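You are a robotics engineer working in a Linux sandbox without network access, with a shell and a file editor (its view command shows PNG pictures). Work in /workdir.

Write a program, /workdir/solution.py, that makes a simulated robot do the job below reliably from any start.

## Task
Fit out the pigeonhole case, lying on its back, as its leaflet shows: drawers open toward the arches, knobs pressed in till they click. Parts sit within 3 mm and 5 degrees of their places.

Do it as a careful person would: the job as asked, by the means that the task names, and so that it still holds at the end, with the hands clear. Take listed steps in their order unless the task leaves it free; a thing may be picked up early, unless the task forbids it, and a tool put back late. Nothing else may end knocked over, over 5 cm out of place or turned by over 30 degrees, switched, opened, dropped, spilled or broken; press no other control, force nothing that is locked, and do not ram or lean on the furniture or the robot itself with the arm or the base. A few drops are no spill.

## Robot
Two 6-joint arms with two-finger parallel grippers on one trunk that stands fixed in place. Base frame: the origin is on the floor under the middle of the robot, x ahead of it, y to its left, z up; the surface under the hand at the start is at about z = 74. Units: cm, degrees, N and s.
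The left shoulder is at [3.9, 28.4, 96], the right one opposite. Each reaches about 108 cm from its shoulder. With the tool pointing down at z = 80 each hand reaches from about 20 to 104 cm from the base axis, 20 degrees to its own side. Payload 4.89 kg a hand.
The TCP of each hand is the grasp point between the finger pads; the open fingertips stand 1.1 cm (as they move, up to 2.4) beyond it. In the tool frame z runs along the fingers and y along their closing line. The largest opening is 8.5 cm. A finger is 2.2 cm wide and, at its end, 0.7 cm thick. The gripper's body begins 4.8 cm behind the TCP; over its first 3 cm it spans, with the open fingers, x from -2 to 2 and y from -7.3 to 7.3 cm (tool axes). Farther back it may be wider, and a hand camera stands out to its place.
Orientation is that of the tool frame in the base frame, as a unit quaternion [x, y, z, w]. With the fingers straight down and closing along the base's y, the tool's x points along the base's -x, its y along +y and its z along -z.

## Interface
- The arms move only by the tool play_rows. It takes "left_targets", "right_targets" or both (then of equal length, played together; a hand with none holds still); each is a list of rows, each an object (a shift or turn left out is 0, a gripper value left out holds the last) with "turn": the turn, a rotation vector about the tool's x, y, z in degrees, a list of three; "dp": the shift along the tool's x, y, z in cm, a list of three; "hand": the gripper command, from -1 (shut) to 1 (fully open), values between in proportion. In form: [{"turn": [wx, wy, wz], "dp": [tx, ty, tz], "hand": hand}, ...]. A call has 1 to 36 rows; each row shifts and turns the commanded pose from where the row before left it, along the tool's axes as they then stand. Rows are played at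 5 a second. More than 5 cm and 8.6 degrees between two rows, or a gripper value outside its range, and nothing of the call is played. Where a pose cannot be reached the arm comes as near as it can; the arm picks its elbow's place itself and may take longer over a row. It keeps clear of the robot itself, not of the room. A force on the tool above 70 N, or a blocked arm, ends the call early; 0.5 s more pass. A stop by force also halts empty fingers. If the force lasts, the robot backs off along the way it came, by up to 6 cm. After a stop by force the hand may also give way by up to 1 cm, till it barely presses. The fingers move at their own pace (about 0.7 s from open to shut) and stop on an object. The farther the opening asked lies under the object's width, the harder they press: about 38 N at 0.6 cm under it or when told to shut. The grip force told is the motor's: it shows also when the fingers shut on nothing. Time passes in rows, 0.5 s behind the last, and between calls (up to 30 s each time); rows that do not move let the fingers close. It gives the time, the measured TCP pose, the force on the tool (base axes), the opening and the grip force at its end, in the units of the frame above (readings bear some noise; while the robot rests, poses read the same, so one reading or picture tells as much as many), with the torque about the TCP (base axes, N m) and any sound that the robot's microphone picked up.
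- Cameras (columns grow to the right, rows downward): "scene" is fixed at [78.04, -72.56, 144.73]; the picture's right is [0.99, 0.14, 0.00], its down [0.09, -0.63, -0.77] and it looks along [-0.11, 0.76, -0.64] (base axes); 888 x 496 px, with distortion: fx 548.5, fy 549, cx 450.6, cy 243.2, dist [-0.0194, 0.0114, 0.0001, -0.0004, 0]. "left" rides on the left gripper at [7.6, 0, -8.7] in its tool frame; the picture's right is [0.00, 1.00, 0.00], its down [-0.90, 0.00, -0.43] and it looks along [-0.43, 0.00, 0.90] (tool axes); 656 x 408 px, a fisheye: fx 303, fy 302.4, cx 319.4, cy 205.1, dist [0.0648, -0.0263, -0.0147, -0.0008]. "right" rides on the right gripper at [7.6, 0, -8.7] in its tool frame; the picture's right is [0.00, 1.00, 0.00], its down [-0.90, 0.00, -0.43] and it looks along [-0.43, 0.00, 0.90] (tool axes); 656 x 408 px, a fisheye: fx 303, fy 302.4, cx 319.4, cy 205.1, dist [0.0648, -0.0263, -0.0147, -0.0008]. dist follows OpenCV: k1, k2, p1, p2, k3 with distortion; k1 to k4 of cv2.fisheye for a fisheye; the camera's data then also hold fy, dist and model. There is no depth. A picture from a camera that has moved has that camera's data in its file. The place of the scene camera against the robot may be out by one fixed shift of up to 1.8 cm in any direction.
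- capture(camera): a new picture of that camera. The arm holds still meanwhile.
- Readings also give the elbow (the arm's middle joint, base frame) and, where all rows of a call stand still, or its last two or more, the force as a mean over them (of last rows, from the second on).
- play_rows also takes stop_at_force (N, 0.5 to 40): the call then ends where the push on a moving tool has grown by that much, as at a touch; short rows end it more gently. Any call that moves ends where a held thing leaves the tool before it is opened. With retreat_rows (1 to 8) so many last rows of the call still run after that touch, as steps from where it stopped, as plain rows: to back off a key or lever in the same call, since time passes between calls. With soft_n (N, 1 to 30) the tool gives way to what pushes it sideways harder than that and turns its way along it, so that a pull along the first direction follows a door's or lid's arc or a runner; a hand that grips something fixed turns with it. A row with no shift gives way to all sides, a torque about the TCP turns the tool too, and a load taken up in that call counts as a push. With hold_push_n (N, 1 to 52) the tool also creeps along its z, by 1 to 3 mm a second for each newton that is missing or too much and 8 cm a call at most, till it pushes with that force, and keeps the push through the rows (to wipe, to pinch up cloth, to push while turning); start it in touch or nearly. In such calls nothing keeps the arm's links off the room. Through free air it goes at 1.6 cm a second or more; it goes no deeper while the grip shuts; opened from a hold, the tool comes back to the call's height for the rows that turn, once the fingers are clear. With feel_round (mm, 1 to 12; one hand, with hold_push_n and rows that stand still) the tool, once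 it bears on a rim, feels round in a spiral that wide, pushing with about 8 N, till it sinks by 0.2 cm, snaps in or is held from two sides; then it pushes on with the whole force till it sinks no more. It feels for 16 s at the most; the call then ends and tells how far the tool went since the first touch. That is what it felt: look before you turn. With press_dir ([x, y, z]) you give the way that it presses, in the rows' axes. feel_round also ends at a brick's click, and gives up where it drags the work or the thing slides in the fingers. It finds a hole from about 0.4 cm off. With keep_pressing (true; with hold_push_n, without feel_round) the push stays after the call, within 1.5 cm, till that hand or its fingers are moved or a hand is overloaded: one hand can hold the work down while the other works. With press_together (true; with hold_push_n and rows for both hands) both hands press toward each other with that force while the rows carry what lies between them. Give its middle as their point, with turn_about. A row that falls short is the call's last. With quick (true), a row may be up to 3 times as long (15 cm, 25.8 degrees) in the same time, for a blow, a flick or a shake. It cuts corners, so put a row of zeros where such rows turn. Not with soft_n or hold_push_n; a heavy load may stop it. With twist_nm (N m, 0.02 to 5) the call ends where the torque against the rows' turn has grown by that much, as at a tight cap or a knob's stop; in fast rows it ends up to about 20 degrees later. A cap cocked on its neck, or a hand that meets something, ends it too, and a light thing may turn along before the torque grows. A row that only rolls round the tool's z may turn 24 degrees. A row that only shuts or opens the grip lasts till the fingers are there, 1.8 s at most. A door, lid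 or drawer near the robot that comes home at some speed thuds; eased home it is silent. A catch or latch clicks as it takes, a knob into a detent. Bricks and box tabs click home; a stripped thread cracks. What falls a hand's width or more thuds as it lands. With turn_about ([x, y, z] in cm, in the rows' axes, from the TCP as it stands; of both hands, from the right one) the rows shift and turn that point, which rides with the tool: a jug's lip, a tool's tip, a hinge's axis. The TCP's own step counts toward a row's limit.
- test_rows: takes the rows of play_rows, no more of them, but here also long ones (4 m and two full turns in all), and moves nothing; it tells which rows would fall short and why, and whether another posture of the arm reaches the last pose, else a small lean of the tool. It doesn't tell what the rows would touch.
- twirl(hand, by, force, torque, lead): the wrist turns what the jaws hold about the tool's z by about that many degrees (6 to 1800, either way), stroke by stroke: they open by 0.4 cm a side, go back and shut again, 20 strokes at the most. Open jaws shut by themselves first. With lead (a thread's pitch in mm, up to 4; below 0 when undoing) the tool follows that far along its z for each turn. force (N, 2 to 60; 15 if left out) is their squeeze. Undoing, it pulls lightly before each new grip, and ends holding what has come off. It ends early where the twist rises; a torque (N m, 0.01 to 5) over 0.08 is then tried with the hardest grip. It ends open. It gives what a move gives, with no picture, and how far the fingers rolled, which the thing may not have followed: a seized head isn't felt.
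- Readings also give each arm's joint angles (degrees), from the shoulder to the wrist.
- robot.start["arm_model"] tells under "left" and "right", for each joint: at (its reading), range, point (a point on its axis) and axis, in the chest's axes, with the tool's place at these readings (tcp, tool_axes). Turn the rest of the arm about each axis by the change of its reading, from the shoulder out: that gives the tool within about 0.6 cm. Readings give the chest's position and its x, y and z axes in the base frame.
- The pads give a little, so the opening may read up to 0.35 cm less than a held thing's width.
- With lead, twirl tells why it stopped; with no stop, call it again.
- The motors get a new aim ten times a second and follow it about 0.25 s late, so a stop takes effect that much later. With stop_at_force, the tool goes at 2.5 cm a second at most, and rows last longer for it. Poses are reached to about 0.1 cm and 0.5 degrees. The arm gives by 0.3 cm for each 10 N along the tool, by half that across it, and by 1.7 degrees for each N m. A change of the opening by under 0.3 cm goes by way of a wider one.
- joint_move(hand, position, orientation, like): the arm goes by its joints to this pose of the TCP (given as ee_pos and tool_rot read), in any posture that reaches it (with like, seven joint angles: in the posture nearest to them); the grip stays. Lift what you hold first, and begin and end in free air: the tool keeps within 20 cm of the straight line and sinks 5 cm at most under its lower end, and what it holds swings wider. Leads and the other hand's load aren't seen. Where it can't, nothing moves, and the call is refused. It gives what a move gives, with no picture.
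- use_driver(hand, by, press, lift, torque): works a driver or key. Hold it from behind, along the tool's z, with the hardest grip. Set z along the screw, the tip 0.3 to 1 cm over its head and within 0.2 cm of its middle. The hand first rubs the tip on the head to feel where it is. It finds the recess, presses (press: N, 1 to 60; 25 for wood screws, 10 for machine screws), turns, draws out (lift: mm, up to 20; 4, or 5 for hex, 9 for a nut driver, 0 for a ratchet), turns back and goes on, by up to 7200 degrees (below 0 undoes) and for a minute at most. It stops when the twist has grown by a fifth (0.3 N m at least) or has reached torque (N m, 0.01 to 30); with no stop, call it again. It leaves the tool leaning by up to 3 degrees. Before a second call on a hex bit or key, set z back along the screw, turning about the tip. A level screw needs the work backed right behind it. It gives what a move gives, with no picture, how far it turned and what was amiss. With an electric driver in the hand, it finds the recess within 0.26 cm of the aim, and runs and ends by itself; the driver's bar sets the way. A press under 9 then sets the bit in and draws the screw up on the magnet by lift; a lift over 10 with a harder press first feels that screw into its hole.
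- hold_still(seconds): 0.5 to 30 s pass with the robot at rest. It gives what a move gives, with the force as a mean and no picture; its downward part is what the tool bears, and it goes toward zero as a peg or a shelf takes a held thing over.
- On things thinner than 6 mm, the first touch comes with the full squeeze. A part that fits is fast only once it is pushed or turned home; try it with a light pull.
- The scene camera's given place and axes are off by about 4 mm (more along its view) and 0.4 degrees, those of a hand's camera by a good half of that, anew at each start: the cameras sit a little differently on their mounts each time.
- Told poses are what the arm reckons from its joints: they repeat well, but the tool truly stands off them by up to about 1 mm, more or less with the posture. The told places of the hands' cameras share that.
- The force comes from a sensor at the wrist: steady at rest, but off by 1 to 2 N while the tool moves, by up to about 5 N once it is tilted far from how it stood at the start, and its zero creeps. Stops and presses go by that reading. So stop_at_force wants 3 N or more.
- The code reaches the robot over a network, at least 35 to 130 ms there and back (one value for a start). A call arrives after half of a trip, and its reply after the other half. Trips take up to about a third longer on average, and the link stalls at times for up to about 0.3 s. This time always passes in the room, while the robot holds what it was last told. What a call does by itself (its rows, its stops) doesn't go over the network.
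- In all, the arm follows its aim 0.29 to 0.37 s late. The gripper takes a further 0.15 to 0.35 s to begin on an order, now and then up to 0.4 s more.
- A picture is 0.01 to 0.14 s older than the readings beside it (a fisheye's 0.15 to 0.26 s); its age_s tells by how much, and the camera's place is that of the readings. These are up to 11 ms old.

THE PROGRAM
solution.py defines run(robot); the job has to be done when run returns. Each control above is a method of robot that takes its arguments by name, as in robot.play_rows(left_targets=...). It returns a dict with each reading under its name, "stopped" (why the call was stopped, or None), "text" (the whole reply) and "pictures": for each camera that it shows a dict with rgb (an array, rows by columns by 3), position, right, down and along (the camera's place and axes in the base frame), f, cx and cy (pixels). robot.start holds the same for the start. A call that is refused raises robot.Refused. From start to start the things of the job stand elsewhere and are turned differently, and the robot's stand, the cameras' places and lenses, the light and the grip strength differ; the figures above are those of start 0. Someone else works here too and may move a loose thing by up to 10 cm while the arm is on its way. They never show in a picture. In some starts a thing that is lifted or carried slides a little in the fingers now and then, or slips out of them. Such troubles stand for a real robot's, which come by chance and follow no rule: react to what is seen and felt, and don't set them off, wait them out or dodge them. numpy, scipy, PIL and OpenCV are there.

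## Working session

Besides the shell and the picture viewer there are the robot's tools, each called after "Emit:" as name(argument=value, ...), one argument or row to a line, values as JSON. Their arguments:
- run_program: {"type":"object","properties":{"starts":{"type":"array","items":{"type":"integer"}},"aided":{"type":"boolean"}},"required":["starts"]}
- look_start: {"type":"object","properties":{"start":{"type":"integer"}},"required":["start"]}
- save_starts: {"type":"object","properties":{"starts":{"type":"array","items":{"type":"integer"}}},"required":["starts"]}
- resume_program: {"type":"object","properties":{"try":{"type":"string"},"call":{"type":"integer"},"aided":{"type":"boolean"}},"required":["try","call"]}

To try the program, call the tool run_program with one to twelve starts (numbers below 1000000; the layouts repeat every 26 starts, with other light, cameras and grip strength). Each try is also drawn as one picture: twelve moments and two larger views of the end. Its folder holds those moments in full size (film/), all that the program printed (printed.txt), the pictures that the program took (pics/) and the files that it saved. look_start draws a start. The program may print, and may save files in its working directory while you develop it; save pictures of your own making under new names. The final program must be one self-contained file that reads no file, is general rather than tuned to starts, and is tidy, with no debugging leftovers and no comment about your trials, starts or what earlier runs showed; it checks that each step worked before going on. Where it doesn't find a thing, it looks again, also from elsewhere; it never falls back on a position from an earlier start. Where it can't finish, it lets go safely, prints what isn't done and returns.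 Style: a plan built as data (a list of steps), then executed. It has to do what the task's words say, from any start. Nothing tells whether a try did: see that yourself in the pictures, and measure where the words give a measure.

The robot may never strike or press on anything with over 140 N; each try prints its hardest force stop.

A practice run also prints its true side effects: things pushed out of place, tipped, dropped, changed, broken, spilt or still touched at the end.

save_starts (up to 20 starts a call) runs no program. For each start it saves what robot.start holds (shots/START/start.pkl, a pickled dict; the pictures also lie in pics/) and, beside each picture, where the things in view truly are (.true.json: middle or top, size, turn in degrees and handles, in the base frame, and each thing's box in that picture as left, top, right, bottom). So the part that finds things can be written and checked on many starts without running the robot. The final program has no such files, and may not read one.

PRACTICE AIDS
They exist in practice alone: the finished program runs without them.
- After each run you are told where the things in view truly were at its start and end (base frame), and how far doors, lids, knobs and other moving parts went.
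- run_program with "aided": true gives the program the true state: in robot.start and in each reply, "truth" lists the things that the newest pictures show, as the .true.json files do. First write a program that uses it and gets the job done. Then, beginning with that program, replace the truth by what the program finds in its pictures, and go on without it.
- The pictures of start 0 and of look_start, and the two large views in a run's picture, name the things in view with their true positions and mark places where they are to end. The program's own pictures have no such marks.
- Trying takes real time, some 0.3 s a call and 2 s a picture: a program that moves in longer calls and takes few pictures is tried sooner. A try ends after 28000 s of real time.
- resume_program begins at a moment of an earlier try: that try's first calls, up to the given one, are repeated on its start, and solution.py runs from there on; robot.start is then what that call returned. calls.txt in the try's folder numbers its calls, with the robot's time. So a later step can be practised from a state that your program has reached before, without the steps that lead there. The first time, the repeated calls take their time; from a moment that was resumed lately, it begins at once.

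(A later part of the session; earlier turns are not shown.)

```bash
cd /workdir && cat src/50_parts.py src/60_bench.py
```

```text
# --------------------------------------------------------------- the case and its parts
# In the case's frame, y points from the drawers to the arches.

RIM = TABLE + 9.3
TABLE_DEPTH = 70
GROOVES = (-8.2, 0.0, 8.2)
BAYS = (-12.3, -4.1, 4.1, 12.3)


@dataclass(eq=False)
class Kind:
    """A kind of thing: its shape, how it looks on the table and how it may be held."""
    name: str
    shape: object
    boxes: np.ndarray
    top: float = 0.0            # the height of its top where it waits
    colour: object = None
    score: float = 0.0          # the least match that counts as found
    count: int = 1
    period: int = 180           # turned by this much it is the same again
    rack: tuple = None          # the size of the rack that it waits in
    grips: tuple = ()
    entry: float = 0.0          # how far over its place it first meets the case
    flush: bool = False         # its place has no room for the fingers
    widest: float = 0.0         # how far below its top its outline is widest

    @property
    def height(self):
        return 2 * self.boxes[:, 2, 2].max()

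    @property
    def length(self):
        return 2 * self.boxes[0, :2, :2].max()


@dataclass(eq=False)
class Thing:
    kind: Kind
    pose: np.ndarray
    fitted: bool = False

    @property
    def boxes(self):
        return self.pose @ self.kind.boxes


@dataclass
class Grip:
    """How the fingertips take a part: across `width`, along the part's y turned by `yaw`."""
    width: float
    depth: float
    yaw: float = 0.0
    aside: float = 0.0          # off the part's middle, across the closing line
    along: float = 0.0          # off the part's middle, along the closing line
    cost: float = 0.0

    @property
    def opening(self):
        return min(WIDE_OPEN, self.width + 1.4)

    def hold(self, flip, lean):
        """The tool's pose in the part's frame; leant, the fingertips' corners keep the depth."""
        ahead = 1.1 * np.sin(np.radians(lean))
        return (turn(z=self.yaw) @ shift(self.aside, self.along, abs(ahead) - self.depth)
                @ turn(z=flip) @ down(ahead, 0, 0, lean=lean) @ shift(z=-fingertip(self.width)))


def block(width, depth, height, x=0.0, y=0.0, top=0.0):
    return box((x - width / 2, x + width / 2), (y - depth / 2, y + depth / 2), (top - height, top))


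def plain(name, width, depth, height, light=True, **facts):
    return Kind(name, Prism([rectangle(width, depth)], height, light=light),
                stack(block(width, depth, height)), **facts)


CASE_OPENING = mirrored([
    (0.55, -7.6), (0.55, -7.2), (7.65, -7.2), (7.65, -7.6), (8.75, -7.6), (8.75, -7.2),
    (15.9, -7.2), (15.9, -3.2), (16.2, -3.2), (16.2, -2.5), (15.9, -2.5), (15.9, 4.15),
    (16.2, 4.15), (16.2, 6.8), (8.75, 6.8), (8.75, 7.2), (7.65, 7.2), (7.65, 6.8),
    (0.55, 6.8), (0.55, 7.2)])
DIVIDER_TOP = mirrored([(0.5, -7.3), (0.5, -3.0), (0.2, -3.0), (0.2, -2.3), (0.5, -2.3),
                        (0.5, 4.35), (0.2, 4.35), (0.2, 7.3)])
ARCH = [(3.1 * np.cos(angle), 1.3 * np.sin(angle) - 1.3) for angle in np.radians(range(84, 0, -13))]
VALANCE_TOP = mirrored([*ARCH, (3.13, -1.3), (3.85, -1.3), (3.85, 1.3)])
KNOB_SIDE = [(0, 0), (0.57, 0), (0.72, -0.2), (0.78, -0.55), (0.72, -0.95), (0.5, -1.35),
             (0.52, -1.9), (0.25, -1.9), (0.25, -2.7), (0, -2.7)]

HOLE = [(0.35 * np.cos(angle), -0.35 * np.sin(angle)) for angle in np.radians(range(0, 360, 36))]
DRAWER_FRONT = Prism([rectangle(7, 3.8), np.array(HOLE)], 0, 0.8)

CASE = Kind("case", Prism([rectangle(34, 16.8), CASE_OPENING[::-1]], 0, 0.4),
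            stack(block(34, 1.2, 9, y=-7.8), block(34, 1.6, 9, y=7.6),
                  block(1.1, 16.8, 9, x=-16.45), block(1.1, 16.8, 9, x=16.45),
                  block(34, 16.8, 0.5, top=-8.5),
                  *[block(0.5, 0.5, 0.8, x, 7.6, 0.8) for x in (-12.3, 12.3)]))
LEAFLET = Kind("leaflet", None, stack(turn(x=60) @ box((-22, 22), (0, 31), (-1, 0.5)),
                                      box((-22, 22), (14, 24), (0, 24))))
HOLDER = plain("knob holder", 7.8, 7.8, 1.4, top=1.4, colour=lit_wood, score=0.33, period=90)
DIVIDER = Kind("divider", Prism([DIVIDER_TOP], 8.5), stack(block(1, 14.6, 8.5)),
               top=8.9, colour=lit_wood, score=0.38, count=3, period=360, rack=(14.1, 17.6),
               grips=[Grip(1.0, 2.6, 90, aside, cost=abs(aside) / 3) for aside in (0, -4, 4)],
               entry=8.5)
SLAT = plain("slat", 7.7, 0.6, 8.5, top=8.9, colour=lit_wood, score=0.4, count=4,
             rack=(10.7, 17.1), grips=(Grip(0.6, 2.6),), entry=8.5)
DRAWER = plain("drawer", 7.0, 3.8, 8.5, top=8.5, colour=lit_wood, score=0.3, count=4, period=360,
               grips=(Grip(7.0, 1.3, 90), Grip(3.8, 1.1, cost=1)), entry=8.5, flush=True)
KNOB = Kind("knob", Turned(KNOB_SIDE), stack(block(1.5, 1.5, 1.9), block(0.5, 0.5, 2.7)),
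            top=2.7, colour=walnut, score=0.95, count=4, period=15, widest=0.6,
            grips=[Grip(1.55, 1.5, yaw, aside, cost=3 * abs(aside))
                   for aside in (0, -0.45, 0.45) for yaw in range(0, 180, 15)], entry=0.8)
VALANCE = Kind("valance", Prism([VALANCE_TOP], 0.9, 0.2, light=False),
               stack(block(7.7, 1.3, 0.9, y=0.65), *[block(1.5, 2.6, 0.9, x) for x in (-3.1, 3.1)]),
               top=0.9, colour=walnut, score=1.0, count=4, period=360,
               grips=(Grip(1.3, 0.5, along=0.65), Grip(7.7, 0.5, 90),
                      *[Grip(2.6, 0.5, aside=x, cost=1.5) for x in (-3.3, 3.3)]), entry=0.9, flush=True)
CORNICE = plain("cornice", 34.6, 2.15, 1.4, light=False, top=1.4, colour=walnut, score=0.85,
                grips=[Grip(2.15, 1.05, aside=x, cost=abs(x) / 2) for x in (0, -4, 4, -8, 8)],
                entry=0.8)

# The leaflet's steps: a kind of part, and where its top belongs in the case.
PLAN = [*[(DIVIDER, shift(x, -0.2)) for x in GROOVES],
        *[(SLAT, shift(x, -2.85)) for x in BAYS],
        *[(DRAWER, shift(x, -5.2)) for x in BAYS],
        *[(KNOB, shift(x, -5.2, 1.9)) for x in BAYS],
        *[(VALANCE, shift(x, 5.48)) for x in BAYS],
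        (CORNICE, shift(0, 7.6, 1.4))]


# ------------------------------------------------------- the table and what stands on it

class Bench:
    """Knows where things stand, and takes the hands among them."""

    def __init__(self, robot):
        self.arms = [Arm(robot, "left"), Arm(robot, "right")]
        self.views = [View(robot.start["pictures"][arm.name], arm) for arm in self.arms]
        self.room = stack(box((-20, 14), (-55, 55), (0, 95)))
        self.unknown = stack(box((22, 150), (-150, 150), (0, TABLE + 27.5)))
        self.things, self.calibrated, self.surveys = [], [], itertools.count()
        self.case = self.table = self.length = self.active = None

    # ---- moving

    def boxes(self, *without):
        return stack(*[thing.boxes for thing in self.things if thing not in without])

    def clearance(self, arm, poses):
        """The least room that the arm and its load have at these poses."""
        other, = [one for one in self.arms if one is not arm]
        parked = other.rest if self.active else other.pose
        movers = stack(*[arm.boxes(pose, arm.opening) for pose in poses],
                       *[pose @ arm.load.boxes for pose in poses if arm.load])
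        return gaps(movers, stack(self.room, self.unknown, self.boxes(),
                                  other.boxes(parked, other.opening))).min()

    def route(self, arm, goal):
        """Poses on a clear way to the goal, no higher than they need be."""
        def raised(pose, height):
            pose = shift(z=max(0, height - pose[2, 3])) @ pose
            inward = shift(*np.sign(np.hypot(*(pose[:2, 3] - arm.base[:2])) - 50)
                           * unit(arm.base[:2] - pose[:2, 3]))
            for _ in range(25):
                if arm.reaches(pose):
                    break
                pose = inward @ pose
            return pose

        ways = []
        for height in TABLE + np.array([0, 18, 24, 30, 36, 42]):
            stops = [arm.pose, raised(arm.pose, height), raised(goal, height), goal]
            if any(arm.joints(stop) is None for stop in stops):
                continue
            way = [pose for a, b in zip(stops, stops[1:]) if not np.allclose(a, b)
                   for pose in arm.swept(a, b)] or [goal]
            room = self.clearance(arm, way[1:] or way)
            if room > min(2.5, self.clearance(arm, [goal]) - 0.3):
                return way
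            ways.append((room, way))
        room, way = max(ways, key=lambda entry: entry[0], default=(0, None))
        if room < 0.4:
            raise Trouble(f"no clear way for the {arm.name} hand")
        return way

    def travel(self, arm, goal):
        """Takes one hand to the goal; the other one waits by its shoulder."""
        if self.active not in (None, arm):
            self.travel(self.active, self.active.rest)
        self.active = self.active and arm
        arm.play(self.route(arm, goal))
        if distance(arm.pose, goal) > 1.5:
            raise Trouble(f"the {arm.name} hand did not get where it was sent")

    def nearest(self, point):
        return sorted(self.arms, key=lambda arm: np.hypot(*(point[:2] - arm.base[:2])))

    def look_at(self, arm, point, height, yaws, leans=(0, 15, 30)):
        """Takes a picture of a point from above, if the hand can get there."""
        for lean, yaw in itertools.product(leans, yaws):
            pose = down(0, 0, height, yaw, lean)
            camera = pose @ arm.mount
            sight = camera[:3, :3] @ (0, -0.24, 1)
            spot = camera[:3, 3] + sight * (point[2] - camera[2, 3]) / sight[2]
            pose = shift(*(point - spot)[:2]) @ pose
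            if arm.reaches(pose) and self.clearance(arm, [pose]) > 1.5:
                self.travel(arm, pose)
                self.views.append(arm.look())
                return self.views[-1:]
        return []

    # ---- getting to know the place

    def explore(self):
        for arm in self.arms:
            arm.play(arm.swept(arm.pose, down(*arm.pose[:2, 3] * 0.95, TABLE + 39)))
        for arm in self.arms:
            self.travel(arm, arm.rest)
        self.active = self.arms[0]
        self.find_case()
        self.find_table()
        del self.views[:2]
        self.survey()
        self.find_leaflet()
        for arm in {view.arm: None for view in self.views}:
            self.calibrate(arm)

    def find_case(self):
        grid = Grid(np.eye(4), (20, 105), (-90, 60), 1.0)
        inside = np.mgrid[-16:17, -8:9].reshape(2, -1).T
        around = walk(rectangle(42, 25), 0.5)[0]
        for y in (25, -30, 0, -60, None):
            image = grid.slice(self.views, RIM - 4, orange, 1)
            score, rough = grid.match([(image, inside, 1), (image, around, -0.5)], range(0, 180, 5))[0]
            if score > 0.5 and self.fit_case(shift(z=RIM) @ rough):
                return
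            if y is not None:
                spot = np.array([60, y, TABLE])
                self.look_at(self.nearest(spot)[0], spot, TABLE + 40, (0, 30, -30))
        raise Trouble("the case was not found")

    def fit_case(self, rough):
        """Looks at the case from above and fits its rim, either way round."""
        centre = rough[:3, 3]
        arm = self.nearest(centre)[0]
        ahead = np.degrees(np.arctan2(*(centre - arm.base)[1::-1]))
        views = [view for x, yaw in ((-6, -110), (6, -20), (-6, 70), (6, 150)) for view in
                 self.look_at(arm, moved(rough, (x, 0, 0)), TABLE + 31.5, [ahead + yaw])]
        grid = Grid(rough, (-30, 30), (-21, 21), 0.25)
        image = grid.slice(views, RIM, lit_wood)
        inside, outside = CASE.shape.pattern(0.4)
        _, pose = grid.match([(image, inside, 1), (image, outside, -1)], np.arange(-30, 31, 1.5))[0]
        mount, tried = arm.mount, []
        for _ in range(4):
            pose, support = fit(views, CASE.shape, pose @ turn(z=180), (0.5, 0.5, 0, 0, 0, 1),
                                reaches=(9, 6, 4, 3, 2), calibrate=[arm])
            tried.append((support, pose, arm.mount))
        support, pose, arm.mount = max([*tried, (0.8, None, mount)], key=lambda entry: entry[0])
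        if pose is not None:
            self.case = Thing(CASE, pose)
            self.things.append(self.case)
        return pose is not None

    def find_table(self):
        """Finds the table's frame: x runs along its front edge, from its left corner."""
        centre = self.case.pose[:3, 3]
        grid = Grid(shift(*centre), (-70, 70), (-70, 70), 1.0)
        blue = grid.slice(self.views, TABLE, table_top, 2).ravel()
        blue, points = np.maximum(blue, 0.3 * blue), grid.points(TABLE).reshape(-1, 3) - centre
        fits = []
        for yaw in np.arange(-170, -10) + round(np.degrees(np.arctan2(centre[1], centre[0]))):
            x, y, _ = moved(turn(z=-yaw), points).T
            total = np.histogram2d(x, y, 200, [(-100, 100)] * 2, weights=blue)[0].cumsum(0).cumsum(1)
            strips = total[:, TABLE_DEPTH:] - total[:, :-TABLE_DEPTH]
            front = np.argmax((strips[115:].max(0) - strips[:85].min(0))[50:90]) + 50
            left, right = strips[:85, front].argmin(), strips[115:, front].argmax() + 115
            fits.append((strips[right, front] - strips[left, front], yaw, left, right, front))
        _, yaw, left, right, front = max(fits)
        self.table = shift(*centre[:2]) @ turn(z=yaw) @ shift(left - 99, front - 99, TABLE)
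        self.length = right - left
        self.room = stack(self.room, self.table @ box((-10, 150), (-10, TABLE_DEPTH), (-9, 0)),
                          self.table @ box((-10, 150), (TABLE_DEPTH - 2, 90), (0, 99)))

    def survey(self):
        """Photographs the table round the case, from other spots each time."""
        turn_no = next(self.surveys)
        middle = moved(inverse(self.table), self.case.pose[:3, 3])[0]
        main = self.nearest(self.case.pose[:3, 3])[0]
        xs = [x for x in middle + np.arange(-45, 55, 18) - 9 * (turn_no % 2)
              if 0 < x < self.length]
        spots = [(x, 9 + 6 * turn_no % 12, 40) for x in xs] + [(x, 35 - 6 * turn_no % 12, -40)
                                                              for x in xs[::-1]]
        for arm in self.nearest(self.case.pose[:3, 3])[::-1]:
            for k, (x, y, yaw) in enumerate(spots):
                spot = moved(self.table, (x, y, 3))
                near = np.hypot(*(spot - main.base)[:2]) < 80
                if arm is (main if near else self.nearest(spot)[0]):
                    back = heading(self.table) + 90
                    ahead = np.degrees(np.arctan2(*(spot - arm.base)[1::-1]))
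                    self.look_at(arm, spot, TABLE + 30.5,
                                 (back + yaw * (-1) ** (k + turn_no), back, ahead))

    def find_leaflet(self):
        grid = Grid(self.table, (-10, self.length), (25, TABLE_DEPTH + 10), 0.6)
        xs, layers = np.linspace(-19.5, 19.5, 27), []
        for height in (0.5, 5, 10, 15):
            image = grid.slice(self.views, TABLE + height, paper, 2)
            y = max(1, height * np.tan(np.radians(30)))
            layers += [(image, np.c_[xs, 0 * xs + y], 1),
                       (image, np.array([(x, y) for x in (-23, -22, 22, 23)]), -0.3)]
        layers.append((layers[0][0], np.c_[xs, 0 * xs - 1], -1))
        score, pose = grid.match(layers, np.arange(-39, 40, 1.5))[0]
        if score < 1.5:
            raise Trouble("the leaflet was not found")
        self.things.append(Thing(LEAFLET, pose))
        self.unknown = stack(self.table @ box((0, self.length), (0, TABLE_DEPTH), (0, 10.2)))

    def calibrate(self, arm):
        """Finds how the camera sits on the hand, from pictures of the case's rim."""
        if arm in self.calibrated:
            return
        ahead = np.degrees(np.arctan2(*(self.case.pose[:3, 3] - arm.base)[1::-1]))
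        views = []
        for x, height, yaw, lean in ((-9, 18, -125, 0), (9, 18, -60, 0), (0, 27, -15, 12),
                                     (-9, 17, 20, 12), (9, 24, 70, 0), (0, 18, 130, 0)):
            views += self.look_at(arm, moved(self.case.pose, (x, 0, 0)), TABLE + height,
                                  ahead + yaw * np.array([1, 0.7, 0.4, 0]), (lean, lean + 15))
        pose, support = fit(views, CASE.shape, self.case.pose, (0.5, 0.5, 0, 0, 0, 1),
                            reaches=(9, 6, 4, 3, 2), calibrate=[arm])
        if support < 0.6:
            raise Trouble(f"the {arm.name} camera could not be calibrated")
        self.case.pose = pose
        self.calibrated.append(arm)
```

```bash
cd /workdir && cat src/70_finder.py src/80_fitter.py dev/hook.py dev/mk.sh dev/nt.sh
```

```text
# ------------------------------------------------------------------- finding the parts

class Finder:
    """Finds the loose parts on the bench, and finds them again when they have moved."""

    def __init__(self, bench):
        self.bench = bench

    def loose(self, kind):
        return [thing for thing in self.bench.things if thing.kind is kind and not thing.fitted]

    def missing(self, *kinds):
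        return [kind for kind in kinds
                if sum(thing.kind is kind for thing in self.bench.things) < kind.count]

    def take_stock(self, *kinds):
        """Surveys the table afresh while parts of these kinds are unaccounted for."""
        bench = self.bench
        for again in (False, True, True, True):
            if again and self.missing(*kinds):
                bench.views = []
                bench.survey()
            for kind in self.missing(*kinds):
                self.search(kind, bench.views, Grid(bench.table, (-4, bench.length),
                                                    (-4, TABLE_DEPTH), 0.2))

    def seek(self, kind, spot):
        """Looks for a part round the spot where it was last, then all over the table."""
        bench = self.bench
        bench.views = []
        for yaw in heading(bench.table) + np.array([30, 150, 90, -90]):
            toward = moved(turn(z=yaw), (-3, 0, 0))
            for arm in bench.nearest(spot):
                if arm in bench.calibrated and bench.look_at(
                        arm, spot + toward, TABLE + 28, yaw + np.array([0, 30, -30, 60, -60])):
                    break
        self.search(kind, bench.views, Grid(shift(*spot[:2], TABLE), (-35, 35), (-35, 35), 0.2))
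        self.take_stock(kind)

    def search(self, kind, views, grid):
        """Adds to the bench's things those of this kind that the views show."""
        bench = self.bench
        image = grid.slice(views, TABLE + kind.top - kind.widest, kind.colour, 4, bench.boxes())
        inside, outside = kind.shape.pattern(0.25)
        yaws = np.arange(0, kind.period, 50 / (5 + abs(inside).max() * 1.5))
        for score, pose in grid.match([(image, inside, 1), (image, outside, -1)], yaws, 1.4):
            pose, others = shift(z=kind.top) @ pose, bench.boxes()
            if score < kind.score or not self.missing(kind):
                break
            if gaps(pose @ kind.boxes, others).min() < -0.4:
                continue
            best = self.best_views(views, pose, others)
            spread = (0.3, 0.3, 0.1 * (not kind.rack), 0, 0, 4)
            pose, support = max((fit(best, kind.shape, pose @ turn(z=yaw), spread, others, (4, 3, 2))
                                 for yaw in (0, 180)), key=lambda entry: entry[1])
            if support > 0.38:
                bench.things.append(Thing(kind, pose))
                if kind is DRAWER:
                    self.face(bench.things[-1], views)
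        if kind.rack and len(self.loose(kind)) == kind.count:
            pose = self.loose(kind)[0].pose.copy()
            pose[:2, 3] = np.mean([thing.pose[:2, 3] for thing in self.loose(kind)], 0)
            bench.things.append(Thing(Kind("rack", None, stack(block(*kind.rack, 1.9, top=-7))), pose))

    @staticmethod
    def best_views(views, pose, blockers):
        point = pose[:3, 3]
        seeing = [view for view in views if view.shows(point[None], blockers)[0]]
        return sorted(seeing, key=lambda view: np.sum((view.eye - point) ** 2)
                      / (view.eye - point)[2])[:5]

    def face(self, drawer, views):
        """Turns a drawer's frame so that y points out of its open side.

        Into the open side the light falls from above, so it is darkest under the front.
        """
        bench, vote = self.bench, 0.0
        across, depths = np.mgrid[-2.7:2.7:7j, 1.3:7.9:12j].reshape(2, -1)
        for yaw in (None, -90, 90, -60, 120, -120, 60):
            if yaw is not None:
                way = drawer.pose @ turn(z=yaw)
                views = bench.look_at(bench.nearest(way[:3, 3])[0], moved(way, (-8, 0, -4)),
                                      TABLE + 18, [heading(way)], (0, 15))
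            for view, side in itertools.product(views, (1, -1)):
                points = moved(drawer.pose, np.c_[across, 0 * across + 1.9 * side, -depths])
                facing = side * unit(view.eye - points.mean(0)) @ drawer.pose[:3, 1]
                shown = view.shows(points, bench.boxes(drawer))
                if facing > 0.28 and shown.mean() > 0.6:
                    light = sample(view.tones, view.project(points)[None])[0, shown, 2]
                    vote += side * facing * (np.polyfit(depths[shown], light, 1)[0] - 0.015)
            if abs(vote) > 0.04:
                break
        drawer.pose = drawer.pose @ turn(z=180 * (vote < 0))


# -------------------------------------------------------------------- fitting the parts

CARRY = TABLE + 13.0
LEANS = (0, 10, -10, 20, -20, 30, -30, 40, -40, 50, -50)
NUDGES = sorted(itertools.product((0, 0.2, -0.2, 0.4, -0.4), repeat=2), key=np.linalg.norm)[:13]


@dataclass
class Move:
    """A way to take a part from where it is to a goal."""
    arm: Arm
    part: Thing
    grip: Grip
    hold: np.ndarray
    goal: np.ndarray


def lifted(pose, opening, load=stack()):
    """The pose straight above at which hand and load pass over all that is on the table."""
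    boxes = pose @ stack(hand_boxes(round(opening, 1)), load)
    lowest = (boxes[:, 2, 3] - abs(boxes[:, 2, :3]).sum(1)).min()
    return shift(z=max(0.0, CARRY - lowest)) @ pose


def shortfall(room, wanted):
    return np.inf if room < 0.12 else 6 * max(0.0, 1 - room / wanted) ** 2


class Fitter:
    """Works through the plan, one part at a time."""

    def __init__(self, bench):
        self.bench, self.finder = bench, Finder(bench)

    # ---- choosing how to hold a part

    def trouble_at(self, arm, pose, grip, load, others, tips_need):
        """How awkward it is for the hand to stand at this pose, and to rise from it."""
        top = lifted(pose, grip.opening, load)
        if not (arm.reaches(pose) and arm.reaches(top)):
            return np.inf
        hand = pose @ stack(hand_boxes(round(grip.width, 1))[:2], hand_boxes(round(grip.opening, 1)))
        room = self.bench.room
        return (shortfall(gaps(hand[:6], others).min(), tips_need)
                + shortfall(gaps(hand[6:], stack(others, room)).min(), 1.0)
                + shortfall(gaps(arm.link_boxes(pose), stack(others, room)).min() - 1.5, 2.0)
                + max(0, 30 - arm.joints(top)[2]) / 15)

    def choose(self, parts, goals, shunned=()):
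        """The least awkward way to take one of the parts to one of the goals, or None."""
        bench, kind = self.bench, parts[0].kind
        options = [(grip.cost + abs(lean) / 10 + 0.3 * (arm is not bench.active), arm, grip, flip, lean)
                   for arm in bench.arms for grip in kind.grips for flip in (0, 180) for lean in LEANS]
        around = [bench.boxes(part) for part in parts]
        least, best = np.inf, None
        for cost, arm, grip, flip, lean in sorted(options, key=lambda option: option[0]):
            hold = grip.hold(flip, lean)
            load = inverse(hold) @ kind.boxes
            for part, others in zip(parts, around):
                if cost >= least:
                    return best
                pose = part.pose @ hold
                total = cost + self.trouble_at(arm, pose, grip, load, others, 0.7)
                if total < least:
                    eye = (pose @ arm.mount)[:3, 3]
                    total += 3 * hidden(eye, moved(part.pose, kind.shape.points[::5]), others).mean()
                    total += 2 * sum(move.arm is arm and np.allclose(move.hold, hold) for move in shunned)
                for goal in goals if total < least else ():
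                    proud = shift(z=(grip.depth + 0.25) * kind.flush)
                    both = total + self.trouble_at(arm, proud @ goal @ hold, grip, load, others, 0.2)
                    if both < least:
                        least, best = both, Move(arm, part, grip, hold, goal)
        return best

    def goals(self, kind, pose):
        """The pose, turned in all the ways in which the part looks the same."""
        return [pose @ turn(z=yaw) for yaw in range(0, 360, max(kind.period, 45))]

    # ---- taking a part

    def pick(self, move):
        """Looks at the part on the way down to it, grips it and lifts it."""
        bench, arm, part, grip = self.bench, move.arm, move.part, move.grip
        kind, others = part.kind, bench.boxes(part)
        spread = (0.3, 0.3, 0.1 * (not kind.rack), 0, 0, 2 * (kind is not KNOB))
        views = []
        if kind is CORNICE:
            for x in (-13, 13):
                views += bench.look_at(arm, moved(part.pose, (x, 0, 0)), TABLE + 18,
                                       heading(part.pose) + np.array([90, -90, 45, -45, 0, 180]))
        bench.travel(arm, lifted(part.pose @ move.hold, grip.opening))
        arm.grip(grip.opening)
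        for descend in (True, False):
            views.append(arm.look())
            pose, support = fit(views, kind.shape, part.pose, spread, others, (6, 4, 3, 2))
            seen = fit(views[-1:], kind.shape, pose, (0.1, 0.1, 0, 0, 0, 0), others, (3,))[1]
            note("pick", support, seen, as_step(inverse(part.pose) @ pose))
            if min(support, seen) < 0.35:
                raise Trouble(f"the {kind.name} is not where it was")
            part.pose = pose
            grasp = pose @ move.hold
            if descend:
                near = shift(z=grip.depth + 1.0) @ grasp
                way = (line(arm.pose, shift(z=arm.pose[2, 3] - grasp[2, 3]) @ grasp))
                if arm.play(way + line(way[-1], near, 0.5) + line(near, grasp, 0.2), stop_at_force=5):
                    raise Trouble(f"the fingers met something beside the {kind.name}")
        arm.settle(grasp)
        arm.grip(0)
        off = as_step(inverse(grasp) @ arm.pose) * (1, 0, 1, 0, 1, 0)
        arm.load = Thing(kind, inverse(move.hold @ as_pose(off)))
        self.check_held(move)
        bench.things.remove(part)
        note("shut", arm.opening, off, self.in_hand(move, arm.look(), False))
        clear = shift(z=2.5) @ arm.pose
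        arm.play(line(arm.pose, clear, 0.5)
                 + line(clear, lifted(clear, grip.opening, arm.load.boxes), 1.5))
        self.check_held(move)

    @staticmethod
    def check_held(move):
        if abs(move.arm.opening + 0.1 - move.grip.width) > 0.35:
            raise Trouble(f"the {move.part.kind.name} is not in the fingers")

    def in_hand(self, move, view, take=True):
        """Measures how the part sits between the fingers."""
        arm, load = move.arm, move.arm.load
        spread = np.array([0.1, 0.03, 0.1, 0, 1, 0])
        if load.kind is KNOB:
            spread = np.array([0.1, 0.1, 0.1, 2, 2, 0])
        elif move.grip.yaw:
            spread = spread[[1, 0, 2, 4, 3, 5]]
        pose, support = fit([view], load.kind.shape, view.hand @ load.pose, spread,
                            self.bench.boxes(), (6, 4, 3, 2))
        change = as_step(inverse(view.hand @ load.pose) @ pose)
        if take:
            load.pose = inverse(view.hand) @ pose
        return support, change

    # ---- putting it in

    def sight(self, view, place):
        """Measures the case anew, and the parts round a place; returns where the place is."""
        bench, case, load = self.bench, self.bench.case, view.arm.load
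        blockers = view.hand @ load.boxes
        beside = [DIVIDER_TOP + (x, -0.2) for x in GROOVES
                  if load.kind is not DIVIDER and abs(x - place[0, 3]) < 5]
        pose, support = fit([view], Prism(CASE.shape.outlines + beside, 0, 0.4), case.pose,
                            (0.15, 0.15, 0, 0, 0, 0.4), blockers, (5, 3, 2))
        note("case", support, as_step(inverse(case.pose) @ pose))
        if support < 0.4:
            raise Trouble("the case is not where it was")
        change = pose @ inverse(case.pose)
        for thing in bench.things:
            if thing is case or thing.fitted:
                thing.pose = change @ thing.pose
        if load.kind is KNOB:
            front = case.pose @ shift(*place[:2, 3])
            pose, support = fit([view], DRAWER_FRONT, front, (0.1, 0.1, 0, 0, 0, 0.5), blockers, (3, 2))
            note("front", support, as_step(inverse(front) @ pose))
            return shift(*(pose - front)[:3, 3]) @ case.pose @ place
        return case.pose @ place

    def feel_in(self, arm, home, end):
        """Lowers the part toward `end` over its home, giving way where its chamfers push it.

        Returns how high over its home it has come to rest.
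        """
        kind = arm.load.kind
        foot = arm.load.pose @ shift(z=-kind.height)
        aim = home @ shift(z=-kind.height)
        arm.settle(shift(z=kind.entry + 0.35) @ aim @ inverse(foot), foot)
        arm.wait()
        free, touched, heights = arm.wrench, False, []
        for _ in range(60):
            now = arm.pose @ foot
            height = now[2, 3] - aim[2, 3]
            force, torque = np.split(arm.wrench - free, 2)
            twist = 100 * torque[2] + np.cross(arm.pose[:3, 3] - now[:3, 3], force)[2]
            press = max(force[2], 16 * abs(torque @ arm.pose[:3, 1]) * (height > kind.entry - 1))
            if press > 1.5 or not heights or height < end + 0.05:
                note("   feel", as_step(inverse(aim) @ now), force, torque)
            heights = heights + [height] if press > 2.5 else [height]
            if height < end + 0.05 or (len(heights) > 4 and heights[-5] - height < 0.04):
                break
            touched = touched or press > 1.5 or height < kind.entry - 0.3
            if touched:
                aside = 0.025 * np.sign(force[:2]) * (abs(force[:2]) - 0.6).clip(0, 4)
                yaw = np.degrees(0.02 * twist / (kind.length / 2 + 1) ** 2).clip(-0.4, 0.4)
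                goal = shift(*aside) @ now @ turn(z=yaw)
            else:
                goal = now @ as_pose(0.7 * as_step(inverse(now) @ shift(z=height) @ aim))
            running = end + 0.7 < height < kind.entry - 0.5 and press < 4
            if running:
                goal = shift(z=-min(2.0, height - end - 0.5)) @ goal
                arm.move(goal @ inverse(foot), 0.3, stop_at_force=8)
            else:
                goal = shift(z=-np.clip(0.03 * (4.5 - press), -0.05, min(0.12, height - end))) @ goal
                arm.play([goal @ inverse(foot)])
        return height

    def insert(self, move):
        bench, arm, kind = self.bench, move.arm, move.part.kind
        place, home = inverse(bench.case.pose) @ move.goal, move.goal

        def tool(height):
            return shift(z=height) @ home @ inverse(arm.load.pose)

        bench.travel(arm, lifted(tool(kind.entry + 2.5), move.grip.opening, arm.load.boxes))
        for step in range(2):
            self.check_held(move)
            view = arm.look()
            note("held", self.in_hand(move, view))
            home = self.sight(view, place)
            if step == 0:
                arm.move(tool(kind.entry + 0.7), 0.5, stop_at_force=6)
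        end = move.grip.depth + 0.1 if kind.flush else -0.4
        for x, y in NUDGES:
            height = self.feel_in(arm, home @ shift(x, y), end)
            note("rest", x, y, height)
            if height < kind.entry - 0.25:
                break
            arm.move(shift(z=kind.entry + 0.5 - height) @ arm.pose, 0.3)
        else:
            raise Trouble(f"the {kind.name} does not go in")
        if kind is KNOB:
            arm.play([arm.pose] * 10, hold_push_n=25)
            note("press", arm.pose[2, 3] - tool(0)[2, 3], arm.wrench)
        elif height > max(0, end) + 0.5:
            raise Trouble(f"the {kind.name} is stuck")
        arm.grip(move.grip.opening)
        arm.load = None
        part = Thing(kind, home, True)
        bench.things.append(part)
        arm.move(shift(z=move.grip.depth + 1.5) @ arm.pose, 1.0)
        view = arm.look()
        pose, support = fit([view], DRAWER_FRONT if kind is DRAWER else kind.shape, part.pose,
                            (0.1, 0.1, 0.2, 0, 0, 1), bench.boxes(part) if kind is KNOB else stack())
        note("placed", support, as_step(inverse(part.pose) @ pose))
        arm.move(lifted(arm.pose, arm.opening), 2.0)

    # ---- one step of the plan

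    def fit_in(self, kind, place):
        bench, finder, shunned = self.bench, self.finder, []
        finder.take_stock(kind)
        for _ in range(4):
            parts = finder.loose(kind)
            move = parts and self.choose(parts, self.goals(kind, bench.case.pose @ place), shunned)
            if not move:
                raise Trouble(f"no {kind.name} can be taken to its place")
            note("move", kind.name, place[0, 3], move.arm.name, move.part.pose[:3, 3], move.grip,
                 heading(move.hold), np.degrees(np.arcsin(move.hold[2, 0])))
            bench.calibrate(move.arm)
            try:
                self.pick(move)
            except Trouble as trouble:
                note("trouble", trouble)
                shunned.append(move)
                move.arm.load = None
                move.arm.grip(move.grip.opening)
                move.arm.move(lifted(move.arm.pose, move.arm.opening), 1.5)
                if move.part in bench.things:
                    bench.things.remove(move.part)
                finder.seek(kind, move.part.pose[:3, 3])
                continue
            return self.insert(move)
        raise Trouble(f"the {kind.name} could not be picked up")


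def run(robot):
    bench = Bench(robot)
    fitter = Fitter(bench)
    bench.explore()
    fitter.finder.take_stock(DIVIDER, SLAT, DRAWER, HOLDER, CORNICE, VALANCE)
    for kind, place in PLAN:
        fitter.fit_in(kind, place)

# ---- dev hook
import pickle as _pickle, time as _time, traceback as _tb, sys as _sys, re as _re
np.set_printoptions(precision=2,suppress=True,linewidth=200)
_LOG=[];_S={'n':0,'t':0,'bench':None,'states':[]}
def _fmt(a):
    if isinstance(a,(float,np.floating)): return f'{a:.2f}'
    if isinstance(a,tuple): return ' '.join(map(_fmt,a))
    if isinstance(a,np.ndarray): return '['+' '.join(f'{x:.2f}' for x in a.ravel())+']'
    if isinstance(a,Grip): return f'G({a.width},{a.depth},{a.yaw},{a.aside})'
    return str(a)
_NF=open('notes.txt','w')
def note(*a): print(f"{_S['t']:.0f}s c{_S['n']} v{len(_LOG)-1}",_fmt(a),flush=True,file=_NF)
def _state(b):
    return dict(things=[(t.kind.name,t.pose.copy(),t.fitted,t.kind.boxes if t.kind.name=='rack' else None) for t in b.things],mounts={a.name:a.mount for a in b.arms},table=b.table,length=b.length,
        room=b.room,unknown=b.unknown,active=b.active and b.active.name,calibrated=[a.name for a in b.calibrated],call=_S['n'],view=len(_LOG))
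_vi=View.__init__
def _init(self,picture,arm):
    _vi(self,picture,arm)
    f=_sys._getframe(1);names=[]
    while f and len(names)<5: names.append(f.f_code.co_name);f=f.f_back
    b=_S['bench']
    _LOG.append(dict(tag='/'.join(names[1:4]),arm=arm.name,hand=arm.pose,opening=arm.opening,mount=arm.mount,time=arm.reply['time'],rgb=cv2.imencode('.png',self.rgb)[1],
        load=arm.load and (arm.load.kind.name,arm.load.pose.copy()),state=b and _state(b)))
    self.no=len(_LOG)-1
View.__init__=_init
_bi=Bench.__init__
def _binit(self,robot): _bi(self,robot);_S['bench']=self
Bench.__init__=_binit
class _Robot:
    def __init__(s,r): s.r=r;s.start=r.start;s.Refused=r.Refused
    def __getattr__(s,name):
        def call(**k):
            out=getattr(s.r,name)(**k);_S['n']+=1;_S['t']=out.get('time',_S['t'])
            extra=[l for l in out['text'].split('\n') if l.strip() and not _re.match(r'(time|left_|right_|chest|picture)',l.strip())]
            extra=[l.replace("the force on the tool changed by as much as was asked; the commanded pose now lies on the row's line, as far along as the tool got","F") for l in extra if 'joints allow' not in l]
            if name!='capture' and (extra or out.get('stopped')): note('  >',name,[x for x in k if 'targets' not in x],' | '.join(extra)[:330])
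            return out
        return call
_run=run
def run(robot):
    try: _run(_Robot(robot))
    except Exception as e: note('EXC',_tb.format_exc()[-900:]);print('EXC',repr(e))
    _pickle.dump(dict(log=_LOG,end=_state(_S['bench'])),open('log.pkl','wb'))
cd /workdir && cat src/*.py dev/hook.py > solution.py && python -m py_compile solution.py && (python -m pyflakes solution.py 2>/dev/null; true)
# usage: nt.sh run [grep args]
f=/workdir/runs/$1/notes.txt; shift
sed -e 's/-0\.00/0/g' -e 's/0\.00/0/g' -e 's/\([ [-]\)0\./\1./g' -e 's/  */ /g' $f | grep "${@:-.}" | cut -d' ' -f3- | cut -c1-190
```

```bash
cd /workdir && sh dev/nt.sh 017_start0 -v "feel" | grep -v '^ *>' | head -150; cat dev/lib.py
```

```text
v26 move divider -8.20 right [48.68 30.17 82.90] G(1.0,2.6,90,0) -90 0
v27 pick .76 .76 [.02 .18 0 0 0 -.09]
v28 pick .64 .56 [.01 -.07 0 0 0 .09]
v29 shut 1.00 [.02 0 .02 0 -.09 0] .57 [0 .05 -.08 -.40 0 0]
v30 held .53 [-.01 .05 -.10 -.14 0 0]
v30 case .97 [-.01 .02 0 0 0 -.03]
v31 held .57 [.01 .01 -.13 -.17 0 0]
v31 case .95 [.01 0 0 0 0 .04]
v31 rest 0 0 -.20
v32 placed .62 [.05 .03 -.17 0 0 -.04]
v32 move divider 0 right [45.31 33.54 82.90] G(1.0,2.6,90,0) -90 0
v33 pick .72 .74 [-.02 .18 0 0 0 -.13]
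v34 pick .65 .53 [.02 -.03 0 0 0 .07]
v35 shut 1.00 [.01 0 0 0 -.15 0] .56 [.02 .01 -.09 -.31 0 0]
v36 held .50 [-.01 0 -.09 .01 0 0]
v36 case .98 [0 -.02 0 0 0 .06]
v37 held .54 [0 .01 -.11 -.12 0 0]
v37 case .96 [-.01 0 0 0 0 .05]
v37 rest 0 0 -.19
v38 placed .57 [.03 .14 -.20 0 0 -.38]
v38 move divider 8.20 right [41.94 36.94 82.90] G(1.0,2.6,90,0) -90 0
v39 pick .73 .73 [-.02 .15 0 0 0 -.11]
v40 pick .70 .61 [-.01 -.03 0 0 0 -.02]
v41 shut 1.00 [.10 0 -.01 0 .21 0] .59 [.02 .03 -.06 -.28 0 0]
v42 held .51 [0 .03 -.09 -.15 0 0]
v42 case .97 [.01 -.01 0 0 0 -.07]
v43 held .54 [0 0 -.09 .01 0 0]
v43 case .90 [0 .02 0 0 0 -.03]
v43 rest 0 0 -.18
v44 placed .62 [-.01 .05 -.19 0 0 -.11]
v44 move slat -12.30 right [79.59 -9.41 82.90] G(0.6,2.6,0.0,0.0) 180 0
v45 pick .83 .82 [.09 .06 0 0 0 .55]
v46 pick .78 .70 [.01 0 0 0 0 -.13]
v47 shut .59 [.02 0 .01 0 -.04 0] .82 [.01 -.02 -.04 0 -.45 0]
v48 held .74 [-.04 -.02 0 0 -.13 0]
v48 case .92 [.05 -.03 0 0 0 -.05]
v49 held .90 [-.01 -.01 .01 0 -.11 0]
v49 case .90 [-.03 -.02 0 0 0 -.05]
v49 rest 0 0 -.02
v50 placed .43 [.04 -.02 -.12 0 0 .45]
v50 move slat -4.10 right [82.73 -6.33 82.90] G(0.6,2.6,0.0,0.0) 180 0
v51 pick .94 .94 [.03 .02 0 0 0 -.35]
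v52 pick .85 .81 [.01 .02 0 0 0 .02]
v53 shut .59 [.03 0 -.03 0 .13 0] .80 [0 -.02 -.03 0 .08 0]
v54 held .93 [-.03 -.03 -.01 0 -.24 0]
v54 case .89 [-.02 .04 0 0 0 .07]
v55 held .94 [0 0 .02 0 -.09 0]
v55 case .94 [.01 -.03 0 0 0 .01]
v55 rest 0 0 .02
v56 placed .57 [.02 .07 -.15 0 0 .22]
v56 move slat 4.10 right [85.86 -3.23 82.90] G(0.6,2.6,0.0,0.0) 180 0
v57 pick .89 .88 [.01 .02 0 0 0 -.15]
v58 pick .83 .82 [.02 .01 0 0 0 -.22]
v59 shut .59 [-.02 0 .02 0 .11 0] .79 [.02 -.03 -.02 0 -.28 0]
v60 held .97 [-.02 -.03 0 0 -.11 0]
v60 case .94 [.02 .05 0 0 0 -.08]
v61 held .94 [0 0 0 0 .02 0]
v61 case .96 [-.03 -.03 0 0 0 .01]
v61 rest 0 0 -.01
v62 placed .73 [.04 .01 -.15 0 0 .02]
v62 move slat 12.30 left [88.97 -.14 82.90] G(0.6,2.6,0.0,0.0) 180 -10
v63 pick .76 .76 [-.04 0 0 0 0 -.70]
v64 pick .79 .82 [-.01 0 0 0 0 -.01]
v65 shut .59 [.01 0 .04 0 .02 0] .96 [.01 .01 .01 0 -.12 0]
v66 held .94 [.01 .01 .02 0 -.48 0]
v66 case .97 [.02 0 0 0 0 -.04]
v67 held .94 [0 0 .02 0 .04 0]
v67 case .97 [.01 -.01 0 0 0 -.04]
v67 rest 0 0 .02
v68 placed .58 [.02 .05 -.03 0 0 -.16]
v68 move drawer -12.30 left [40.12 9.42 82.49] G(7.0,1.3,90,0.0) -90 0
v69 pick .93 .93 [.01 .05 -.04 0 0 .12]
v70 pick .87 .90 [.01 0 -.04 0 0 -.07]
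v71 shut 7.03 [-.02 0 -.11 0 0 0] .92 [0 -.02 .02 .24 0 0]
v72 held .84 [0 .03 -.05 -.13 0 0]
v72 case .95 [.01 .01 0 0 0 .02]
v73 held .82 [0 -.01 .04 -.09 0 0]
v73 case .96 [-.03 -.02 0 0 0 .08]
v73 rest 0 0 1.41
v74 placed 1.00 [0 .05 -.11 0 0 .09]
v74 move drawer -4.10 left [49.07 .97 82.51] G(7.0,1.3,90,0.0) -90 0
v75 pick .83 .85 [-.02 .05 -.17 0 0 -.12]
v76 pick .80 .82 [0 .03 .01 0 0 -.12]
v77 shut 7.03 [0 0 -.07 0 .33 0] .94 [-.02 -.01 .02 .28 0 0]
v78 held .73 [-.01 -.01 .02 -.08 0 0]
v78 case .74 [-.04 .01 0 0 0 0]
v79 held .72 [.01 -.02 -.04 .18 0 0]
v79 case .85 [.07 -.01 0 0 0 0]
v79 rest 0 0 1.43
v80 placed .92 [-.09 .08 -.09 0 0 -.08]
v80 move drawer 4.10 left [28.53 25.30 82.54] G(7.0,1.3,90,0.0) -90 0
v81 pick .99 .99 [.01 .05 -.13 0 0 -.42]
v82 pick .85 .77 [-.01 .02 0 0 0 -.11]
v83 shut 7.03 [.02 0 -.01 0 -.13 0] .84 [.01 .01 -.01 .24 0 0]
v84 held .80 [-.01 -.04 0 .53 0 0]
v84 case .77 [-.05 -.01 0 0 0 .13]
v85 held .70 [-.01 .01 -.03 -.17 0 0]
v85 case .81 [.02 0 0 0 0 -.06]
v85 rest 0 0 1.37
v86 placed .97 [-.07 .03 -.10 0 0 .04]
v86 move drawer 12.30 left [33.91 18.17 82.53] G(7.0,1.3,90,0.0) -90 0
v87 pick .87 .87 [-.02 .06 -.14 0 0 -.08]
v88 pick .77 .77 [0 .04 .01 0 0 -.07]
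v89 shut 7.03 [-.02 0 .03 0 -.14 0] .83 [0 0 -.05 .05 0 0]
v90 held .76 [0 -.06 -.04 .41 0 0]
v90 case .56 [-.02 -.02 0 0 0 .11]
v91 held .87 [-.01 .01 -.02 -.12 0 0]
v91 case .73 [.02 0 0 0 0 -.07]
v91 rest 0 0 1.38
v92 placed .84 [-.06 .11 -.07 0 0 -.17]
v92 move knob -12.30 left [52.32 -6.66 76.70] G(1.55,1.5,0,0) 180 0
v93 pick .40 .38 [-.03 -.07 .10 0 0 0]
v94 pick .31 .35 [0 -.01 -.11 0 0 0]
v94 trouble the knob is not where it was
v98 move knob -12.30 right [52.32 -6.70 76.81] G(1.55,1.5,0,0) 180 0
v99 pick .29 .30 [-.11 -.07 .07 0 0 0]
v99 trouble the knob is not where it was
v103 move knob -12.30 right [52.34 -6.64 76.70] G(1.55,1.5,0,0) 0 0
v104 pick .27 .29 [.13 .01 .07 0 0 0]
v104 trouble the knob is not where it was
v108 move knob -12.30 right [52.30 -6.67 76.67] G(1.55,1.5,15,0) -165.00 0
v109 pick .40 .40 [-.05 0 .05 0 0 0]
v110 pick .37 .42 [-.09 -.06 .21 0 0 0]
v111 shut 1.55 [.02 0 .01 0 -.11 0] .48 [-.20 -.09 -.13 -.63 1.89 0]
v112 held .51 [-.19 -.09 -.14 -.61 1.52 0]
v112 case .83 [.03 .06 0 0 0 -.24]
v112 front 1.00 [.04 -.03 0 0 0 .10]
v113 held .56 [.01 -.02 0 1.17 .82 0]
v113 case .77 [.01 -.03 0 0 0 -.02]
v113 front 1.00 [.05 -.01 0 0 0 .17]
v113 rest 0 0 .73
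v113 rest 0 .20 .76
v113 rest 0 -.20 .74
v113 rest .20 0 .75
v113 rest -.20 0 .73
v113 rest .20 .20 .75
v113 rest .20 -.20 .74
v113 rest -.20 .20 .76
v113 rest -.20 -.20 .72
v113 rest 0 .40 .74
v113 rest 0 -.40 .75
v113 rest .40 0 .75
v113 > play_rows [] heard: snap
v113 rest -.40 0 0
v113 press -.52 [-4.90 -1.50 25.20 -.09 -.05 0]
v114 placed .54 [-.27 0 .39 0 0 .01]
v114 move knob -4.10 right [63.89 -2.25 76.74] G(1.55,1.5,90,0) -90 0
v115 pick .47 .47 [.01 -.07 .09 0 0 0]
v116 pick .42 .35 [0 -.04 .14 0 0 0]
v116 trouble the knob is not where it was
"""dev: load the src files into one namespace"""
import glob,pickle,sys,os,time
import numpy as np
np.set_printoptions(precision=2,suppress=True,linewidth=170)
for _f in sorted(glob.glob('/workdir/src/*.py')):
    exec(compile(open(_f).read(),_f,'exec'))
class FakeRobot:
    def __init__(s,start): s.start=start
def load(f): return pickle.load(open(f,'rb'))
def start_of(n): return load(f'/workdir/shots/{n}/start.pkl')
import json
def truth(n):
    out={}
    for c in('scene','left','right'):
        for t in json.load(open(f'/workdir/shots/{n%26}/pics/000_{c}.true.json'))['things']: out[(t['name'],tuple(t['centre']))]=t
    return list(out.values())
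_PIC=start_of(0)['pictures']['left']
def views_of(log,arms=None):
    if arms is None:
        r=FakeRobot(start_of(0));arms={k:Arm(r,k) for k in('left','right')}
        for d in log: arms[d['arm']].mount=d['mount'].copy()
    V=[]
    for d in log:
        a=arms[d['arm']];a.pose=d['hand'];a.opening=d['opening']
        v=View(dict(_PIC,rgb=cv2.imdecode(d['rgb'],1)),a);v.tag=d['tag'];V.append(v)
    return V,arms
def show(ims,cols=2,s=1.0,out='/workdir/pics/a.png',names=None):
    o=[]
    for k,i in enumerate(ims):
        if i.dtype!=np.uint8: i=np.uint8(np.clip(i,0,1)*255)
        i=np.dstack([i]*3) if i.ndim==2 else i[...,::-1]
        i=np.ascontiguousarray(cv2.resize(i,None,fx=s,fy=s,interpolation=cv2.INTER_CUBIC if s>1 else cv2.INTER_AREA))
        cv2.putText(i,str(names[k] if names else k),(4,14),0,.5,(0,255,255));o.append(i)
    H=max(i.shape[0] for i in o);W=max(i.shape[1] for i in o)
    o=[cv2.copyMakeBorder(i,0,H-i.shape[0]+2,0,W-i.shape[1]+2,0) for i in o]
    while len(o)%cols: o.append(o[0]*0)
    cv2.imwrite(out,np.vstack([np.hstack(o[k:k+cols]) for k in range(0,len(o),cols)]))
def mosaic(V,g,z):
    num=0;den=1e-9
    for v in V:
        P=g.points(z);uv=v.project(P);w=sample(v.usable,uv)*(unit(v.eye-P)[...,2])**24
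        num=num+w[...,None]*sample(v.rgb,uv);den=den+w[...,None]
    return np.uint8(num/den)
def survey_of(n):
    f=sorted(glob.glob(f'/workdir/runs/*_start{n}/survey.pkl'))[-1];return load(f)
def bench_of(n):
    D=survey_of(n);V,arms=views_of(D['log'])
    for k,a in arms.items(): a.mount=D['mounts'][k]
    b=Bench(FakeRobot(start_of(n)));b.arms=[arms['left'],arms['right']];b.views=V
    b.table=D['table'];b.length=D['length']
    b.things=[Thing({'case':CASE,'leaflet':LEAFLET}[k],p) for k,p in D['things']];b.case=b.things[0]
    b.room=stack(b.room,b.table@box((-10,150),(-10,TABLE_DEPTH),(-9,0)),b.table@box((-10,150),(TABLE_DEPTH-2,90),(0,99)))
    return b
def crop(v,p,r=50,s=3):
    u=v.project(np.array(p,float));M=np.array([[s,0,s*(r-u[0])],[0,s,s*(r-u[1])]])
    return cv2.warpAffine(v.rgb,M,(2*r*s,2*r*s),flags=cv2.INTER_CUBIC)
def tpose(t): return shift(*t['centre'][:2],t['foot_top_z'][1])@turn(z=t['yaw'])
KN={k.name:k for k in(CASE,LEAFLET,HOLDER,DIVIDER,SLAT,DRAWER,KNOB,VALANCE,CORNICE)}
def run_of(name):
    D=load(glob.glob(f'/workdir/runs/{name}/log.pkl')[0]);V,arms=views_of(D['log'])
    for k,a in arms.items(): a.mount=D['end']['mounts'][k]
    for v,d in zip(V,D['log']):
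        v.load=d['load'] and Thing(KN[d['load'][0]],d['load'][1])
        v.things=[Thing(KN.get(n) or Kind(n,None,bx),p,f) for n,p,f,bx in d['state']['things']] if d['state'] else []
    return V,arms,D
def zoom(v,p,w=110,h=80,s=4,over=()):
    u=v.project(np.array(p,float)) if len(p)==3 else np.array(p,float);M=np.array([[s,0,s*(w-u[0])],[0,s,s*(h-u[1])]])
    im=cv2.warpAffine(v.rgb,M,(int(2*w*s),int(2*h*s)),flags=cv2.INTER_CUBIC)
    for shape,pose in over:
        for q in v.project(moved(pose,shape.edges(moved(inverse(pose),v.eye))[0])):
            cv2.circle(im,tuple(np.int32(np.rint(M@[*q,1]))),1,(255,0,0),-1)
    return im
```

```bash
cd /workdir && ls runs/017_start0 runs/017_start5 | head -40; tail -5 runs/017_start0/calls.txt; sh dev/nt.sh 017_start5 -v "feel" | grep -v '^ *>' | tail -40
```

```text
runs/017_start0:
calls.txt
film
film.png
log.pkl
notes.txt
pics
printed.txt
solution.py

runs/017_start5:
calls.txt
film
film.png
log.pkl
notes.txt
pics
printed.txt
solution.py
1084 1554.0 s capture
1085 1559.9 s play_rows
1086 1566.5 s play_rows
1087 1567.6 s hold_still
1088 1567.7 s capture
v49 case .96 [-.04 -.01 0 0 0 -.05]
v50 held .90 [.01 0 0 0 -.03 0]
v50 case .93 [.02 .02 0 0 0 -.01]
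v50 rest 0 0 0
v51 placed .42 [.01 0 -.13 0 0 .55]
v51 move slat -4.10 right [85.94 -10.23 82.90] G(0.6,2.6,0.0,0.0) 180 0
v52 pick .89 .89 [-.01 -.02 0 0 0 -.52]
v53 pick .83 .77 [-.02 .01 0 0 0 -.03]
v54 shut .61 [.01 0 -.04 0 .06 0] .77 [.03 .02 -.04 0 -.56 0]
v55 held .96 [0 0 -.03 0 -.19 0]
v55 case .96 [.01 -.02 0 0 0 .02]
v56 held .87 [0 0 -.01 0 -.05 0]
v56 case .93 [0 -.01 0 0 0 -.03]
v56 rest 0 0 8.43
v56 rest 0 .20 8.46
v56 rest 0 -.20 8.43
v56 rest .20 0 8.32
v56 rest -.20 0 8.33
v56 rest .20 .20 8.46
v56 rest .20 -.20 8.33
v56 rest -.20 .20 8.43
v56 rest -.20 -.20 8.45
v56 rest 0 .40 8.48
v56 rest 0 -.40 8.42
v56 rest .40 0 8.48
v56 rest -.40 0 8.45
v56 EXC Traceback (most recent call last):
"solution.py", line 1315, in run
_run(_Robot(robot))

"solution.py", line 1273, in run
place)

"solution.py", line 1263, in fit_in
self.insert(move)

"solution.py", line 1221, in insert
Trouble(f"the {kind.name} does not go in")
slat does not go in
```

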